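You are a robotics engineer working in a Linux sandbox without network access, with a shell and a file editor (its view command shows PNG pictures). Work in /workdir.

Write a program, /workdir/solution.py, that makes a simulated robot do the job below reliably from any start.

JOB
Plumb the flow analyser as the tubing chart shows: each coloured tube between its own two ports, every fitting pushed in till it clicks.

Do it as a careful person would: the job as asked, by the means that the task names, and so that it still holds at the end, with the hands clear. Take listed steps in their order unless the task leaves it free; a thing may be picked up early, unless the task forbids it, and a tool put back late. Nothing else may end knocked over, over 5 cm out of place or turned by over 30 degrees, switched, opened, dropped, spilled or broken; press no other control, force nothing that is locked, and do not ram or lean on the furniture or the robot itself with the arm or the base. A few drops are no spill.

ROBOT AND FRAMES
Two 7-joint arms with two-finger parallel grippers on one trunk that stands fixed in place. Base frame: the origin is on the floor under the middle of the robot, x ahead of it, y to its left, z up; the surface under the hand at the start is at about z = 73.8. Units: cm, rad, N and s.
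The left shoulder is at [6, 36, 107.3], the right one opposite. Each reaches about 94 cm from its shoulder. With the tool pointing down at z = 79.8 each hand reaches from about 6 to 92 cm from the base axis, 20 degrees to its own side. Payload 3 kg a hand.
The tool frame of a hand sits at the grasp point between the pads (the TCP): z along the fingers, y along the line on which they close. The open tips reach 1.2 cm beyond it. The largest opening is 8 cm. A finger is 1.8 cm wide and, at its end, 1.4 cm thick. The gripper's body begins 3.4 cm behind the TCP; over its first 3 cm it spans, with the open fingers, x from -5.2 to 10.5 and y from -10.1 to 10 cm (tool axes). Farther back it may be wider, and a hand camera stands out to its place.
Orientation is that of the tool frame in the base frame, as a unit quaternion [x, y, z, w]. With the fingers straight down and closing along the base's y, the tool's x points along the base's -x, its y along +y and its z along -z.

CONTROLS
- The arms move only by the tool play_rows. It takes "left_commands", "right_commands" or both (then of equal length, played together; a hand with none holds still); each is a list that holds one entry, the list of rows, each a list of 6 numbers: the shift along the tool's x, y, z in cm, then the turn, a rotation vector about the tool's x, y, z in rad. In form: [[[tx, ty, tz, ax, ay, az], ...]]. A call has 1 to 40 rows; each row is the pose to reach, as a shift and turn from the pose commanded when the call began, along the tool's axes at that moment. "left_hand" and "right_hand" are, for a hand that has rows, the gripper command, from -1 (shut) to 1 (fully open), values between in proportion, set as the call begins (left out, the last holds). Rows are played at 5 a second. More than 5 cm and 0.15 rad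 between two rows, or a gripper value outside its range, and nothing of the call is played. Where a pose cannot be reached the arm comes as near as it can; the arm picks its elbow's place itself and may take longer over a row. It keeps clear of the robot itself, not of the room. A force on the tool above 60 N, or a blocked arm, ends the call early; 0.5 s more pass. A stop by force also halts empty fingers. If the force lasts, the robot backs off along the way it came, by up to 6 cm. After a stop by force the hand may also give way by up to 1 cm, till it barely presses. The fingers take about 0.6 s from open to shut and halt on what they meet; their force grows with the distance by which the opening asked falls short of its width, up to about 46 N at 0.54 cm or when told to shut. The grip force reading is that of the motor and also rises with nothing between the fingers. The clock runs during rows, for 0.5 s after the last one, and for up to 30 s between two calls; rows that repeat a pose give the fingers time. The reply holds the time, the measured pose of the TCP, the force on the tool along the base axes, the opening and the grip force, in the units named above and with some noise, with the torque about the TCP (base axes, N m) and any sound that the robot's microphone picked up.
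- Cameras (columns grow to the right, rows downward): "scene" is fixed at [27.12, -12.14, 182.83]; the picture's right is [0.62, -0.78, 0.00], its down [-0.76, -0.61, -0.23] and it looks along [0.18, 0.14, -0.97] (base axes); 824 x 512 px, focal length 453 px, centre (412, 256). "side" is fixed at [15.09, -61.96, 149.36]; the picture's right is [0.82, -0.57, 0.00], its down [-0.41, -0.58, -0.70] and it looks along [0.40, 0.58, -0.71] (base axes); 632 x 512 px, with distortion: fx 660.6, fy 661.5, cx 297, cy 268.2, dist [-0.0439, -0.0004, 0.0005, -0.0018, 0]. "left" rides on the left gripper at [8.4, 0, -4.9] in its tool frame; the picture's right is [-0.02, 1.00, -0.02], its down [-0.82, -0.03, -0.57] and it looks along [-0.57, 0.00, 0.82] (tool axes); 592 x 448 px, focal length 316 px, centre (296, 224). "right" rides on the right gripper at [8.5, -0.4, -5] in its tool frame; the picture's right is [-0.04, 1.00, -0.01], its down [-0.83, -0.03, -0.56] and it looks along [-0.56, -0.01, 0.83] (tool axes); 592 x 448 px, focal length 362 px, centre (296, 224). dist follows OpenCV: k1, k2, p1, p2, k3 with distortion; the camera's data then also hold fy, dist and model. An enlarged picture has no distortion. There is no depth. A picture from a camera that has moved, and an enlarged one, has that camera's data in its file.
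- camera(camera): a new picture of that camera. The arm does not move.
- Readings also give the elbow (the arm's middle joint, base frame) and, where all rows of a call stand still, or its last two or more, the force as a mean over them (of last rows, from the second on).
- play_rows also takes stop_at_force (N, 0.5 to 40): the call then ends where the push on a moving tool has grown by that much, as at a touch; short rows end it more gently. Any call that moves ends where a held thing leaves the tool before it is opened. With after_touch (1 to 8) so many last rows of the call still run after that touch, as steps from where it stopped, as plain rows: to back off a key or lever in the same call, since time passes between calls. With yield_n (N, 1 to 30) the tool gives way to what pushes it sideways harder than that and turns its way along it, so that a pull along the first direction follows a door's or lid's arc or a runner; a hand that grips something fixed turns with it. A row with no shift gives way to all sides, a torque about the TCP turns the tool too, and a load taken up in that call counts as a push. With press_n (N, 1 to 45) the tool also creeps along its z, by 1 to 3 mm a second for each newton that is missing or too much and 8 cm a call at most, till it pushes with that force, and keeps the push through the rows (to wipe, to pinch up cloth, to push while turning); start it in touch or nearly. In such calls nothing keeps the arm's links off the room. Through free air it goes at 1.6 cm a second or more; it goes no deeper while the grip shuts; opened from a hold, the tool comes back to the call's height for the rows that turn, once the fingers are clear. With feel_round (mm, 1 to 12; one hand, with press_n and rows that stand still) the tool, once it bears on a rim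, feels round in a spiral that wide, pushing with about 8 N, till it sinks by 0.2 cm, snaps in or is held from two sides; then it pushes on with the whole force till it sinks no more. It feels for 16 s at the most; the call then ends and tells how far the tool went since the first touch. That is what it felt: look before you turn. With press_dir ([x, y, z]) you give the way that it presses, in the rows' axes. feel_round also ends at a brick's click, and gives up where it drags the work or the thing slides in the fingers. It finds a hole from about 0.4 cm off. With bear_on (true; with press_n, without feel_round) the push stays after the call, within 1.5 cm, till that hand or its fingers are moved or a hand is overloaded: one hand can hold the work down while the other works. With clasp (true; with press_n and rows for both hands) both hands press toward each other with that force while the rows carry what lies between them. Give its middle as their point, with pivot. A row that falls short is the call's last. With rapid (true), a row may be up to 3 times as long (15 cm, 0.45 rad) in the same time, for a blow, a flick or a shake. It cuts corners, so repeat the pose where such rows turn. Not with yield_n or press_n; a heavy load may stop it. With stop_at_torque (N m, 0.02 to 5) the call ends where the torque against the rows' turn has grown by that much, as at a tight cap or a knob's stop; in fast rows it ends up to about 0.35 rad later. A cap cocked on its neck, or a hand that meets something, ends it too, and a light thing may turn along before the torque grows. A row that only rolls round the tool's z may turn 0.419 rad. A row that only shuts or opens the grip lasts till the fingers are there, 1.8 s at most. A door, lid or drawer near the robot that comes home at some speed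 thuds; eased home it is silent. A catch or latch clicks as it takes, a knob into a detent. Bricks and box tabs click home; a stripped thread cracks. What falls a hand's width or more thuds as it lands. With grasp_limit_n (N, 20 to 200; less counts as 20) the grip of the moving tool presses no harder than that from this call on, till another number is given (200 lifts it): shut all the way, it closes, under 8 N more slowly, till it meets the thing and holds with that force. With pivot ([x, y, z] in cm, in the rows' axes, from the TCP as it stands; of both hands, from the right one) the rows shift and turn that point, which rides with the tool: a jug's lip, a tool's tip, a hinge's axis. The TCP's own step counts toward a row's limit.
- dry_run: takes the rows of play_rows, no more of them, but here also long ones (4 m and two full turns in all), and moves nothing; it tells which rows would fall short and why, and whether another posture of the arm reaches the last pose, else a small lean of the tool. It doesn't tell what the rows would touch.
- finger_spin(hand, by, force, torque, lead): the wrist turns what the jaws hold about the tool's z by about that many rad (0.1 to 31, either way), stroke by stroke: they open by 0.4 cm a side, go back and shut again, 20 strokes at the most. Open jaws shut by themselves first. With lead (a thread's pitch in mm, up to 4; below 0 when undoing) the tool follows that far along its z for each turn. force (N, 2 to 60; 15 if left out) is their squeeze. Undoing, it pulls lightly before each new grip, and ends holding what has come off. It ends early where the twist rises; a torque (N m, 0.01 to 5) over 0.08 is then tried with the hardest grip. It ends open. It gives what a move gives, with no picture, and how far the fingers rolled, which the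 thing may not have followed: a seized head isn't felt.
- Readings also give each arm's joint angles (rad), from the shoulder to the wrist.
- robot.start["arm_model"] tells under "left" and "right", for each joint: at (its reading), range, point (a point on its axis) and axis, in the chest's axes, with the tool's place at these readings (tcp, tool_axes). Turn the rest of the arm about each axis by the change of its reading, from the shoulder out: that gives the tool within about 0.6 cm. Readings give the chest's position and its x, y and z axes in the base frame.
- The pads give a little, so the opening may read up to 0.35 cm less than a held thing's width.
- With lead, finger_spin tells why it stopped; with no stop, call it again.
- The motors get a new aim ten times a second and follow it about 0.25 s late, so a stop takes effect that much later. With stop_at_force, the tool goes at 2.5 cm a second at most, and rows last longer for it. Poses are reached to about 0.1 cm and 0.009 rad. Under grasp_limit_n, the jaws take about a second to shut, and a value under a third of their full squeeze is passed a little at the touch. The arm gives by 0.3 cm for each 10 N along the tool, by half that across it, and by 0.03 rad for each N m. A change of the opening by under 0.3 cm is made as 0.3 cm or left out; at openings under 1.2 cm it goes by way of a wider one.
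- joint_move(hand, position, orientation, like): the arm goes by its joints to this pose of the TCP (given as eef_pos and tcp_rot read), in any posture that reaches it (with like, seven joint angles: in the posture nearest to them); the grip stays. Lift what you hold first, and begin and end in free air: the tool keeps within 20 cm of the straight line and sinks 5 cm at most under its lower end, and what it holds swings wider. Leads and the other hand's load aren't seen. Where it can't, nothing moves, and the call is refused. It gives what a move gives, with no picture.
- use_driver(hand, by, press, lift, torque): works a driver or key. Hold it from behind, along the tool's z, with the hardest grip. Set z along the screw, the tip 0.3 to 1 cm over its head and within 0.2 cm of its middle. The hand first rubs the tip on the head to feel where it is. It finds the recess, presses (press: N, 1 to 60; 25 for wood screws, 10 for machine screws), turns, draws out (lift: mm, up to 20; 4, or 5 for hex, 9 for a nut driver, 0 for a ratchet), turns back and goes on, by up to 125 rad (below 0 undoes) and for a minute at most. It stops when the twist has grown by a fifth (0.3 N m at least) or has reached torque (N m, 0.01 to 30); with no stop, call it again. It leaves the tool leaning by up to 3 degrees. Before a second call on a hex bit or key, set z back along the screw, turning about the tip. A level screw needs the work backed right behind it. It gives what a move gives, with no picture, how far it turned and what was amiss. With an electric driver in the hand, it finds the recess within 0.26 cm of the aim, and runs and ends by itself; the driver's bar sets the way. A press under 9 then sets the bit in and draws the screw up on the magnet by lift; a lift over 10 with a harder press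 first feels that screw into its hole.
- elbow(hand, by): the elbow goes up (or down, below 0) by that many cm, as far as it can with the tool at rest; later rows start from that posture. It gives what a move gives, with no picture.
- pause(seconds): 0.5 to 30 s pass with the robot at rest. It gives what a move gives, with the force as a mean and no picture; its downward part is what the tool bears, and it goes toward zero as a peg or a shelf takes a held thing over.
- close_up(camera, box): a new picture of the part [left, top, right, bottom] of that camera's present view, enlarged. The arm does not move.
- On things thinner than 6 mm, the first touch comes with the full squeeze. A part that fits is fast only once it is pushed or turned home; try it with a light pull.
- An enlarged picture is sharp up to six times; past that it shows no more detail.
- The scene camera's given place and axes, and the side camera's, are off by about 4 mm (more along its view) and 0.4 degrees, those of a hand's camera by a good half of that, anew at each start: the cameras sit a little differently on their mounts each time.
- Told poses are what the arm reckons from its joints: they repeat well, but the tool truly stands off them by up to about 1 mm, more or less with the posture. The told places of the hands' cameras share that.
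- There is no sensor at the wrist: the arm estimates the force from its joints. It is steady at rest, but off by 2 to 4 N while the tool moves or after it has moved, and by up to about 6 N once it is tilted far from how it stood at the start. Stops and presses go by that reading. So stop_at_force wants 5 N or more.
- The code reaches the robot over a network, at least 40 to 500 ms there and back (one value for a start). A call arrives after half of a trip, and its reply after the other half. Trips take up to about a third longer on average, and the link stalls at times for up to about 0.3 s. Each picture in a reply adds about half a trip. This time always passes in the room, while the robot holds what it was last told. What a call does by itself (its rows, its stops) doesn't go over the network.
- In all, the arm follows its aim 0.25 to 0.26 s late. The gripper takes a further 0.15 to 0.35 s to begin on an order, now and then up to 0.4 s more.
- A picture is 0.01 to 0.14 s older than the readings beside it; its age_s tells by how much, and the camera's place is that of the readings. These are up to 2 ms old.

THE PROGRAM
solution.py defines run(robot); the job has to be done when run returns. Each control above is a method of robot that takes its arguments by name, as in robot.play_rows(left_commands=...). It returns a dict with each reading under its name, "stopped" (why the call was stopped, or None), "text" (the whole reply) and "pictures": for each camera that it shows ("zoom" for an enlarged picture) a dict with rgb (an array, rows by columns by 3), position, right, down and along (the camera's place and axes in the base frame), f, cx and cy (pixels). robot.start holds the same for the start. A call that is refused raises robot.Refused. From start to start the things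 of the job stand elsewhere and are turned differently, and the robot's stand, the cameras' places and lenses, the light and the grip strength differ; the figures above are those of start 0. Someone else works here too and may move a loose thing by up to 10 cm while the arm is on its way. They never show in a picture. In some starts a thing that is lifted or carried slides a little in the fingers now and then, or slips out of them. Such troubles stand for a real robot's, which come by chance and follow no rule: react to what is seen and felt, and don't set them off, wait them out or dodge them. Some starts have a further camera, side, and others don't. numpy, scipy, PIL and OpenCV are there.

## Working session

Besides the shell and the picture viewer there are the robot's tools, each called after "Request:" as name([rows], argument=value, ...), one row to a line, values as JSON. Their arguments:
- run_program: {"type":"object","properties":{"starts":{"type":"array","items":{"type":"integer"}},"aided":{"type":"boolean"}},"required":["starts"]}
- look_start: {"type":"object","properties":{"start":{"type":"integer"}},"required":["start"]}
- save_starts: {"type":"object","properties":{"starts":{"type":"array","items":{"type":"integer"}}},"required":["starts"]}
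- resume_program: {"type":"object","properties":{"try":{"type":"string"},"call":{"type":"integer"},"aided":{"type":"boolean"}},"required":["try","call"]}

Start 0 reads:
t: 0.0
left_eef_pos: [51.73, 25.37, 112.42]
left_tcp_rot: [-0.001, 1.0, 0.0, 0.0]
left_force: [0.0, 0.0, 0.0]
left_moment: [0.0, 0.0, 0.0]
left_opening: 8.0
left_grip_force: 0.0
left_joint angles: [0.134, -0.272, 0.086, 2.229, 0.026, 1.185, 0.208]
left_elbow: [5.31, 35.39, 139.9]
right_eef_pos: [57.87, -28.49, 110.16]
right_tcp_rot: [0.0, 1.0, 0.0, 0.0]
right_force: [0.0, 0.0, 0.0]
right_moment: [0.0, 0.0, 0.0]
right_opening: 8.0
right_grip_force: 0.1
right_joint angles: [0.087, -0.093, 0.054, 2.098, 0.005, 1.136, 0.14]
right_elbow: [11.2, -35.1, 139.5]
chest position: [-0.01, 0.01, 107.3]
chest axes: [[1.0, 0.0, 0.0], [0.0, 1.0, 0.0], [0.0, 0.0, 1.0]]
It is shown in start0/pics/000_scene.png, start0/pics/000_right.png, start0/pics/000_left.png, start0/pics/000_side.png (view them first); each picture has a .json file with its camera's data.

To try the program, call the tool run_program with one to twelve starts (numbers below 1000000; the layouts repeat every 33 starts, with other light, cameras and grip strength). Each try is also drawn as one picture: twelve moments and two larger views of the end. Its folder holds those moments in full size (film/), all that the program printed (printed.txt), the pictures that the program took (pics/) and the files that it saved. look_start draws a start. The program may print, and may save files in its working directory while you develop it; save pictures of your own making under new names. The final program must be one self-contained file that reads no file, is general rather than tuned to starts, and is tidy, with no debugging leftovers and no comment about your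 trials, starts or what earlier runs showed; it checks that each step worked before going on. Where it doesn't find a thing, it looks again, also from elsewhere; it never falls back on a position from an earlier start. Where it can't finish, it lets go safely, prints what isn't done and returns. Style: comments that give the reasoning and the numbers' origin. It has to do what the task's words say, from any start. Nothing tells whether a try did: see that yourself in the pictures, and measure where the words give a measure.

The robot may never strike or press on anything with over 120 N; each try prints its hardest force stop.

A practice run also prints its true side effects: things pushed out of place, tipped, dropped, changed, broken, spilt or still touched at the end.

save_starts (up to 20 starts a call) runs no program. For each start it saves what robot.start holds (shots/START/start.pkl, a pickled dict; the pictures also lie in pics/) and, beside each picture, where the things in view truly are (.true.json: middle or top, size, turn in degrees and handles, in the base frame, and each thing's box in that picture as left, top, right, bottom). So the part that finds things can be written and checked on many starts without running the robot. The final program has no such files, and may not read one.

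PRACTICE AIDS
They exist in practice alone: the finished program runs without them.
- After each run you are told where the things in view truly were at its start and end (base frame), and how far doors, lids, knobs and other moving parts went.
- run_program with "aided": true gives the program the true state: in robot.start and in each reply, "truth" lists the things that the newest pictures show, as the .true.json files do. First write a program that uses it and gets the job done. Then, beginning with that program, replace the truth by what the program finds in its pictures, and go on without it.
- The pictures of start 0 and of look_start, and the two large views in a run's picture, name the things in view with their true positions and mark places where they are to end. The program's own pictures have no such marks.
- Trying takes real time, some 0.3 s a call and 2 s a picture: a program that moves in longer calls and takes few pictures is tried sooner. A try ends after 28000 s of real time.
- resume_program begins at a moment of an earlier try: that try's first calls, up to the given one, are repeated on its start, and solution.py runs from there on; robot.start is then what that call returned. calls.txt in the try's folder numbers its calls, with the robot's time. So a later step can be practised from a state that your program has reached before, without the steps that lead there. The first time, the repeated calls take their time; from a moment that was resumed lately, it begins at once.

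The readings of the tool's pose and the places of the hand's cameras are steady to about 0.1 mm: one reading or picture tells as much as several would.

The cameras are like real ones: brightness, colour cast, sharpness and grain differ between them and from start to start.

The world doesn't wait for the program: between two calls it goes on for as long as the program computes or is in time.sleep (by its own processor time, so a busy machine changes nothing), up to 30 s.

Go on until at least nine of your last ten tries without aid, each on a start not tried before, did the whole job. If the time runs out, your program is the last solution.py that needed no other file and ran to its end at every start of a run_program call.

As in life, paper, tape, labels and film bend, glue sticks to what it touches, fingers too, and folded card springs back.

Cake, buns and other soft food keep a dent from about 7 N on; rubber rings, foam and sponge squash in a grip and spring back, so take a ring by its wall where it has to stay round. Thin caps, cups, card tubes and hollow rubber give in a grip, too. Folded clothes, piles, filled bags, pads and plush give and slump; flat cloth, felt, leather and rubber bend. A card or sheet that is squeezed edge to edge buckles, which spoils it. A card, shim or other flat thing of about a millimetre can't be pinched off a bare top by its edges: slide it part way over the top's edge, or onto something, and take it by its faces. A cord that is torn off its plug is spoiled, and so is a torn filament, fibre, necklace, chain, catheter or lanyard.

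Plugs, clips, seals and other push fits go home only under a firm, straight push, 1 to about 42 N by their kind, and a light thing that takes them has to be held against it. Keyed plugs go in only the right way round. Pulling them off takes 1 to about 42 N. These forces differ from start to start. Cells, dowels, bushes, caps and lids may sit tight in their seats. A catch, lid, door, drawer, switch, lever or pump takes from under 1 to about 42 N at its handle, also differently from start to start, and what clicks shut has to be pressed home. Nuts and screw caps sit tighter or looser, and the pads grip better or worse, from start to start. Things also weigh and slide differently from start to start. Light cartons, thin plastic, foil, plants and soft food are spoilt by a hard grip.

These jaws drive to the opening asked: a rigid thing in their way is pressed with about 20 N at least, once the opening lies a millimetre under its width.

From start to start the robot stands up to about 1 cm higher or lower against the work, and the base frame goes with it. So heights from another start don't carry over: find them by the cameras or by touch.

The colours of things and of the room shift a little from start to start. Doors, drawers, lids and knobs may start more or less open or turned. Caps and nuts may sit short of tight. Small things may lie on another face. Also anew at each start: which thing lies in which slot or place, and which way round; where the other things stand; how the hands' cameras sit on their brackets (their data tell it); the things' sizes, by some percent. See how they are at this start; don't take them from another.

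```bash
cd /workdir; ls -laR . | head -50; for f in start0/pics/*.json; do echo $f; cat $f; echo; done; nproc; python3 -V
```

```text
.:
total 16
drwxr-xr-x  4 agent agent 4096 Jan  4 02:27 .
drwxr-xr-x 22 root  root  4096 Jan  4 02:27 ..
drwxr-xr-x  2 agent agent 4096 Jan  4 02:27 pics
drwxr-xr-x  3 agent agent 4096 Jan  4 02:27 start0

./pics:
total 8
drwxr-xr-x 2 agent agent 4096 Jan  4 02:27 .
drwxr-xr-x 4 agent agent 4096 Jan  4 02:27 ..

./start0:
total 12
drwxr-xr-x 3 agent agent 4096 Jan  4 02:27 .
drwxr-xr-x 4 agent agent 4096 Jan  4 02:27 ..
drwxr-xr-x 2 agent agent 4096 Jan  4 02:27 pics

./start0/pics:
total 1816
drwxr-xr-x 2 agent agent   4096 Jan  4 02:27 .
drwxr-xr-x 3 agent agent   4096 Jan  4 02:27 ..
-rw-r--r-- 1 agent agent    196 Jan  1  1970 000_left.json
-rw-r--r-- 1 agent agent 343755 Jan  1  1970 000_left.png
-rw-r--r-- 1 agent agent    196 Jan  1  1970 000_right.json
-rw-r--r-- 1 agent agent 352394 Jan  1  1970 000_right.png
-rw-r--r-- 1 agent agent    196 Jan  1  1970 000_scene.json
-rw-r--r-- 1 agent agent 631814 Jan  1  1970 000_scene.png
-rw-r--r-- 1 agent agent    277 Jan  1  1970 000_side.json
-rw-r--r-- 1 agent agent 496482 Jan  1  1970 000_side.png
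start0/pics/000_left.json
{"position": [43.35, 25.31, 117.22], "right": [0.0213, 0.9996, 0.0191], "down": [0.8233, -0.0284, 0.5669], "along": [0.5672, 0.0037, -0.8235], "f": 315.8, "cx": 296.0, "cy": 224.0, "age_s": 0.029}
start0/pics/000_right.json
{"position": [49.28, -28.89, 115.14], "right": [0.0358, 0.9993, 0.0058], "down": [0.8305, -0.033, 0.5561], "along": [0.5559, -0.0151, -0.831], "f": 361.7, "cx": 296.0, "cy": 224.0, "age_s": 0.029}
start0/pics/000_scene.json
{"position": [27.12, -12.14, 182.83], "right": [0.6228, -0.7824, 0.0], "down": [-0.7622, -0.6067, -0.2259], "along": [0.1767, 0.1407, -0.9742], "f": 453.4, "cx": 412.0, "cy": 256.0, "age_s": 0.04}
start0/pics/000_side.json
{"position": [15.09, -61.96, 149.36], "right": [0.8194, -0.5732, 0.0], "down": [-0.4083, -0.5837, -0.7018], "along": [0.4023, 0.5751, -0.7123], "f": 660.6, "cx": 297.0, "cy": 268.2, "fy": 661.5, "dist": [-0.0439, -0.0004, 0.0005, -0.0018, 0], "model": "radial", "age_s": 0.024}
2
Python 3.13.15
```

View /workdir/start0/pics/000_scene.png

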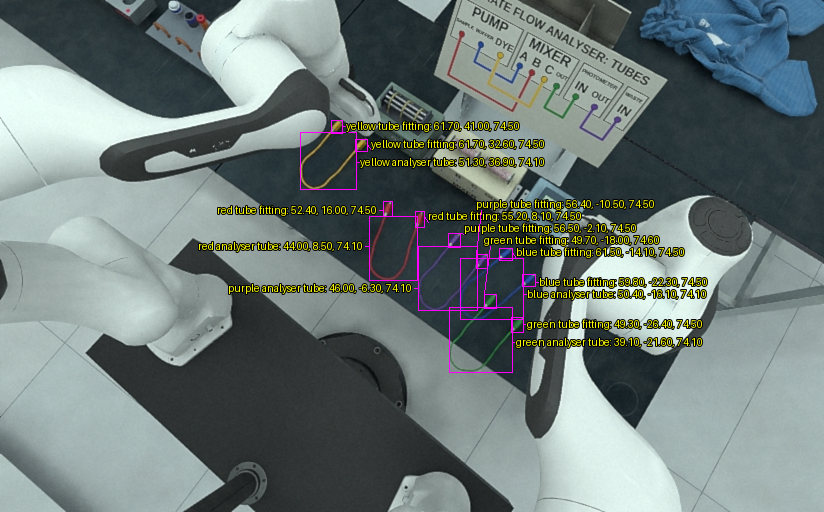

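View /workdir/start0/pics/000_right.png

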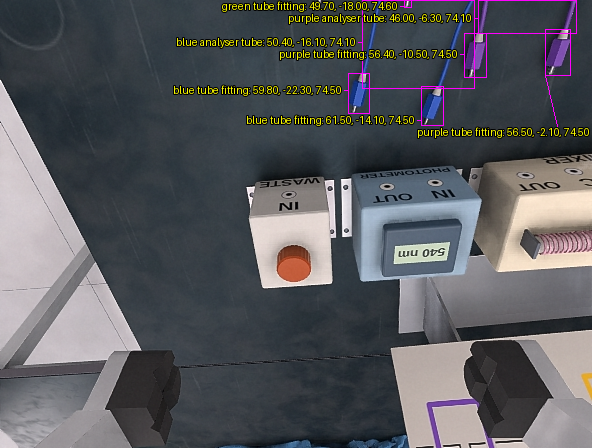

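View /workdir/start0/pics/000_left.png

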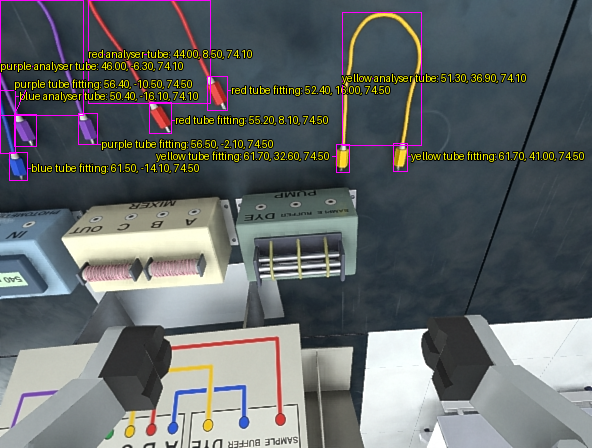

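View /workdir/start0/pics/000_side.png

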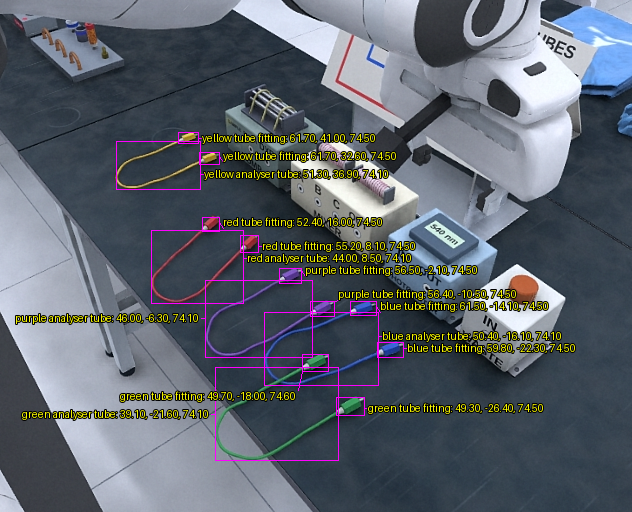

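Request:
save_starts(starts=[0,1,2,3,4,5,6,7,8,9,10,11,12,13,14,15,16,17,18,19])

```text
shots/0: start.pkl, pics/000_scene.true.json, pics/000_right.true.json, pics/000_left.true.json, pics/000_side.true.json
shots/1: start.pkl, pics/000_scene.true.json, pics/000_right.true.json, pics/000_left.true.json, pics/000_side.true.json
shots/2: start.pkl, pics/000_scene.true.json, pics/000_right.true.json, pics/000_left.true.json, pics/000_side.true.json
shots/3: start.pkl, pics/000_scene.true.json, pics/000_right.true.json, pics/000_left.true.json, pics/000_side.true.json
shots/4: start.pkl, pics/000_scene.true.json, pics/000_right.true.json, pics/000_left.true.json, pics/000_side.true.json
shots/5: start.pkl, pics/000_scene.true.json, pics/000_right.true.json, pics/000_left.true.json, pics/000_side.true.json
shots/6: start.pkl, pics/000_scene.true.json, pics/000_right.true.json, pics/000_left.true.json, pics/000_side.true.json
shots/7: start.pkl, pics/000_scene.true.json, pics/000_right.true.json, pics/000_left.true.json, pics/000_side.true.json
shots/8: start.pkl, pics/000_scene.true.json, pics/000_right.true.json, pics/000_left.true.json, pics/000_side.true.json
shots/9: start.pkl, pics/000_scene.true.json, pics/000_right.true.json, pics/000_left.true.json, pics/000_side.true.json
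shots/10: start.pkl, pics/000_scene.true.json, pics/000_right.true.json, pics/000_left.true.json, pics/000_side.true.json
shots/11: start.pkl, pics/000_scene.true.json, pics/000_right.true.json, pics/000_left.true.json, pics/000_side.true.json
shots/12: start.pkl, pics/000_scene.true.json, pics/000_right.true.json, pics/000_left.true.json, pics/000_side.true.json
shots/13: start.pkl, pics/000_scene.true.json, pics/000_right.true.json, pics/000_left.true.json, pics/000_side.true.json
shots/14: start.pkl, pics/000_scene.true.json, pics/000_right.true.json, pics/000_left.true.json, pics/000_side.true.json
shots/15: start.pkl, pics/000_scene.true.json, pics/000_right.true.json, pics/000_left.true.json, pics/000_side.true.json
shots/16: start.pkl, pics/000_scene.true.json, pics/000_right.true.json, pics/000_left.true.json, pics/000_side.true.json
shots/17: start.pkl, pics/000_scene.true.json, pics/000_right.true.json, pics/000_left.true.json, pics/000_side.true.json
shots/18: start.pkl, pics/000_scene.true.json, pics/000_right.true.json, pics/000_left.true.json, pics/000_side.true.json
shots/19: start.pkl, pics/000_scene.true.json, pics/000_right.true.json, pics/000_left.true.json, pics/000_side.true.json
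```

```bash
cd /workdir; ls shots/0 shots/0/pics; cat shots/0/pics/000_scene.true.json; python3 -c "
import pickle
d=pickle.load(open('shots/0/start.pkl','rb'))
for k,v in d.items():
    if k=='pictures':
        for c,p in v.items(): print(c,{a:(b if a!='rgb' else b.shape) for a,b in p.items()})
    else: print(k,repr(v))
"; pip list 2>/dev/null
```

```text
shots/0:
pics
start.pkl

shots/0/pics:
000_left.json
000_left.png
000_left.true.json
000_right.json
000_right.png
000_right.true.json
000_scene.json
000_scene.png
000_scene.true.json
000_side.json
000_side.png
000_side.true.json
{"time_s": 0.0, "things": [{"name": "red analyser tube", "centre": [44.0, 8.5, 74.1], "corners": [[53.4, 7.4, 74.5], [50.5, 15.3, 74.5], [37.9, 9.2, 74.0], [39.5, 3.7, 74.0]], "top_z": 74.5, "box": [369, 216, 417, 280]}, {"name": "red tube fitting", "centre": [52.4, 16.0, 74.5], "size": [1.6, 1.4, 4.2], "yaw": -70.0, "tilt": 90, "foot_top_z": [73.8, 75.2], "box": [383, 201, 392, 216]}, {"name": "red tube fitting", "centre": [55.2, 8.1, 74.5], "size": [1.6, 1.4, 4.2], "yaw": -70.0, "tilt": 90, "foot_top_z": [73.8, 75.2], "box": [415, 211, 424, 227]}, {"name": "blue analyser tube", "centre": [50.4, -16.1, 74.1], "corners": [[59.5, -13.7, 74.5], [44.8, -12.8, 74.0], [44.2, -17.8, 74.0], [57.8, -21.9, 74.5]], "top_z": 74.5, "box": [460, 258, 523, 319]}, {"name": "blue tube fitting", "centre": [61.5, -14.1, 74.5], "size": [1.6, 1.4, 4.2], "yaw": -102.0, "tilt": 90, "foot_top_z": [73.8, 75.2], "box": [499, 248, 512, 260]}, {"name": "blue tube fitting", "centre": [59.8, -22.3, 74.5], "size": [1.6, 1.4, 4.2], "yaw": -102.0, "tilt": 90, "foot_top_z": [73.8, 75.2], "box": [522, 274, 535, 286]}, {"name": "yellow analyser tube", "centre": [51.3, 36.9, 74.1], "corners": [[59.7, 41.0, 74.5], [46.9, 40.5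, 74.0], [45.0, 34.2, 74.0], [59.7, 32.6, 74.5]], "top_z": 74.5, "box": [300, 132, 356, 189]}, {"name": "yellow tube fitting", "centre": [61.7, 41.0, 74.5], "size": [1.6, 1.4, 4.2], "yaw": -91.0, "tilt": 90, "foot_top_z": [73.8, 75.2], "box": [331, 120, 342, 133]}, {"name": "yellow tube fitting", "centre": [61.7, 32.6, 74.5], "size": [1.6, 1.4, 4.2], "yaw": -91.0, "tilt": 90, "foot_top_z": [73.8, 75.2], "box": [355, 139, 367, 151]}, {"name": "green analyser tube", "centre": [39.1, -21.6, 74.1], "corners": [[47.7, -17.9, 74.6], [33.2, -18.7, 73.8], [34.1, -24.7, 73.9], [47.3, -26.3, 74.5]], "top_z": 74.6, "box": [449, 307, 512, 372]}, {"name": "green tube fitting", "centre": [49.7, -18.0, 74.6], "size": [1.6, 1.4, 4.2], "yaw": -93.0, "tilt": 89, "foot_top_z": [73.8, 75.3], "box": [484, 294, 496, 308]}, {"name": "green tube fitting", "centre": [49.3, -26.4, 74.5], "size": [1.6, 1.4, 4.2], "yaw": -93.0, "tilt": 90, "foot_top_z": [73.8, 75.2], "box": [511, 317, 523, 332]}, {"name": "purple analyser tube", "centre": [46.0, -6.3, 74.1], "corners": [[54.5, -2.1, 74.5], [41.3, -3.0, 74.0], [39.8, -8.9, 74.0], [54.4, -10.5, 74.5]], "top_z": 74.5, "box": [418, 246, 477, 310]}, {"name": "purple tube fitting", "centre": [56.5, -2.1, 74.5], "size": [1.6, 1.4, 4.2], "yaw": -90.0, "tilt": 90, "foot_top_z": [73.8, 75.2], "box": [448, 233, 460, 247]}, {"name": "purple tube fitting", "centre": [56.4, -10.5, 74.5], "size": [1.6, 1.4, 4.2], "yaw": -90.0, "tilt": 90, "foot_top_z": [73.8, 75.2], "box": [476, 254, 487, 268]}]}stopped None
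text 't: 0.0\nleft_eef_pos: [51.73, 25.37, 112.42]\nleft_tcp_rot: [-0.001, 1.0, 0.0, 0.0]\nleft_force: [0.0, 0.0, 0.0]\nleft_moment: [0.0, 0.0, 0.0]\nleft_opening: 8.0\nleft_grip_force: 0.0\nleft_joint angles: [0.134, -0.272, 0.086, 2.229, 0.026, 1.185, 0.208]\nleft_elbow: [5.31, 35.39, 139.9]\nright_eef_pos: [57.87, -28.49, 110.16]\nright_tcp_rot: [0.0, 1.0, 0.0, 0.0]\nright_force: [0.0, 0.0, 0.0]\nright_moment: [0.0, 0.0, 0.0]\nright_opening: 8.0\nright_grip_force: 0.1\nright_joint angles: [0.087, -0.093, 0.054, 2.098, 0.005, 1.136, 0.14]\nright_elbow: [11.2, -35.1, 139.5]\nchest position: [-0.01, 0.01, 107.3]\nchest axes: [[1.0, 0.0, 0.0], [0.0, 1.0, 0.0], [0.0, 0.0, 1.0]]'
t 0.0
left_eef_pos [51.73, 25.37, 112.42]
left_tcp_rot [-0.001, 1.0, 0.0, 0.0]
left_force [0.0, 0.0, 0.0]
left_moment [0.0, 0.0, 0.0]
left_opening 8.0
left_grip_force 0.0
left_joint angles [0.134, -0.272, 0.086, 2.229, 0.026, 1.185, 0.208]
left_elbow [5.31, 35.39, 139.9]
right_eef_pos [57.87, -28.49, 110.16]
right_tcp_rot [0.0, 1.0, 0.0, 0.0]
right_force [0.0, 0.0, 0.0]
right_moment [0.0, 0.0, 0.0]
right_opening 8.0
right_grip_force 0.1
right_joint angles [0.087, -0.093, 0.054, 2.098, 0.005, 1.136, 0.14]
right_elbow [11.2, -35.1, 139.5]
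chest position [-0.01, 0.01, 107.3]
chest axes [[1.0, 0.0, 0.0], [0.0, 1.0, 0.0], [0.0, 0.0, 1.0]]
scene {'position': array([ 27.12, -12.14, 182.83]), 'right': array([ 0.6228, -0.7824,  0.    ]), 'down': array([-0.7622, -0.6067, -0.2259]), 'along': array([ 0.1767,  0.1407, -0.9742]), 'f': 453.4, 'cx': 412.0, 'cy': 256.0, 'age_s': 0.04, 'rgb': (512, 824, 3)}
right {'position': array([ 49.28, -28.89, 115.14]), 'right': array([0.0358, 0.9993, 0.0058]), 'down': array([ 0.8305, -0.033 ,  0.5561]), 'along': array([ 0.5559, -0.0151, -0.831 ]), 'f': 361.7, 'cx': 296.0, 'cy': 224.0, 'age_s': 0.029, 'rgb': (448, 592, 3)}
left {'position': array([ 43.35,  25.31, 117.22]), 'right': array([0.0213, 0.9996, 0.0191]), 'down': array([ 0.8233, -0.0284,  0.5669]), 'along': array([ 0.5672,  0.0037, -0.8235]), 'f': 315.8, 'cx': 296.0, 'cy': 224.0, 'age_s': 0.029, 'rgb': (448, 592, 3)}
side {'position': array([ 15.09, -61.96, 149.36]), 'right': array([ 0.8194, -0.5732,  0.    ]), 'down': array([-0.4083, -0.5837, -0.7018]), 'along': array([ 0.4023,  0.5751, -0.7123]), 'f': 660.6, 'cx': 297.0, 'cy': 268.2, 'fy': 661.5, 'dist': array([-0.0439, -0.0004,  0.0005, -0.0018,  0.    ]), 'model': 'radial', 'age_s': 0.024, 'rgb': (512, 632, 3)}
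arm_model {'left': {'at': [0.13404, -0.27192, 0.08622, 2.22809, 0.02583, 1.18525, 0.20839], 'range': [[-2.86234, 2.86234], [-1.72788, 1.72788], [-2.86234, 2.86234], [0.10472, 3.03687], [-2.86234, 2.86234], [-0.57596, 3.12414], [-3.64774, 2.07694]], 'point': [[6.0, 36.0, 0.0], [6.0, 36.0, 0.0], [-2.41, 37.13, 30.44], [5.34, 35.37, 32.65], [43.14, 27.19, 25.82], [43.14, 27.19, 25.82], [51.75, 25.37, 15.12]], 'axis': [[0.0, 0.0, -1.0], [0.1337, 0.991, 0.0], [0.2662, -0.0359, -0.9633], [0.2154, 0.9762, 0.0231], [-0.9064, 0.1911, 0.3767], [0.206, 0.9786, -0.0007], [0.0009, 0.0005, 1.0]], 'slides': [False, False, False, False, False, False, False], 'tcp': [51.74, 25.37, 5.12], 'tool_axes': [[-1.0, -0.001, 0.0009], [-0.001, 1.0, -0.0005], [-0.0009, -0.0005, -1.0]]}, 'right': {'at': [0.08709, -0.09233, 0.0548, 2.09719, 0.00541, 1.13656, 0.1398], 'range': [[-2.86234, 2.86234], [-1.72788, 1.72788], [-2.86234, 2.86234], [0.10472, 3.03687], [-2.86234, 2.86234], [-0.57596, 3.12414], [-3.64774, 2.07694]], 'point': [[6.0, -36.0, 0.0], [6.0, -36.0, 0.0], [3.1, -36.25, 31.47], [11.23, -35.09, 32.22], [49.16, -29.72, 23.56], [49.16, -29.72, 23.56], [57.88, -28.5, 12.86]], 'axis': [[0.0, 0.0, 1.0], [-0.0871, 0.9962, 0.0], [-0.0918, -0.008, 0.9957], [-0.1412, 0.99, -0.005], [0.8984, 0.126, -0.4207], [-0.139, 0.9903, -0.0001], [0.0001, -0.0001, -1.0]], 'slides': [False, False, False, False, False, False, False], 'tcp': [57.88, -28.5, 2.86], 'tool_axes': [[-1.0, 0.0003, -0.0001], [0.0003, 1.0, -0.0001], [0.0001, -0.0001, -1.0]]}}
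```

```bash
cd /workdir; mkdir -p my; cat > mont.py <<'E'
import sys, numpy as np, cv2
def mont(files, out, cols, scale=1.0):
    ims=[cv2.imread(f) if isinstance(f,str) else f for f in files]
    ims=[cv2.resize(i,None,fx=scale,fy=scale,interpolation=cv2.INTER_AREA if scale<1 else cv2.INTER_CUBIC) for i in ims]
    h=max(i.shape[0] for i in ims); w=max(i.shape[1] for i in ims)
    rows=(len(ims)+cols-1)//cols
    M=np.zeros((rows*h,cols*w,3),np.uint8)
    for k,i in enumerate(ims):
        M[k//cols*h:k//cols*h+i.shape[0],k%cols*w:k%cols*w+i.shape[1]]=i
    cv2.imwrite(out,M)
if __name__=='__main__':
    mont(sys.argv[4:],sys.argv[1],int(sys.argv[2]),float(sys.argv[3]))
E
python3 mont.py my/a.png 2 1 shots/{0,1,2,3,4,5}/pics/000_scene.png; python3 mont.py my/b.png 3 1 shots/{0,1,2,3,4,5}/pics/000_side.png;  python3 mont.py my/c.png 3 1 shots/{1,2,3}/pics/000_left.png shots/{1,2,3}/pics/000_right.png; python3 -c "
import cv2,scipy,numpy,PIL; print(cv2.__version__,scipy.__version__,numpy.__version__,PIL.__version__)"; python3 -c "import matplotlib"; python3 -c "import torch"; python3 -c "import sklearn"; free -g
```

```text
4.12.0 1.16.1 2.3.5 12.3.0
               total        used        free      shared  buff/cache   available
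Mem:               3           0           3           0           0           3
Swap:              0           0           0Traceback (most recent call last):
  File "<string>", line 1, in <module>
    import matplotlib
ModuleNotFoundError: No module named 'matplotlib'
Traceback (most recent call last):
  File "<string>", line 1, in <module>
    import torch
ModuleNotFoundError: No module named 'torch'
Traceback (most recent call last):
  File "<string>", line 1, in <module>
    import sklearn
ModuleNotFoundError: No module named 'sklearn'
```

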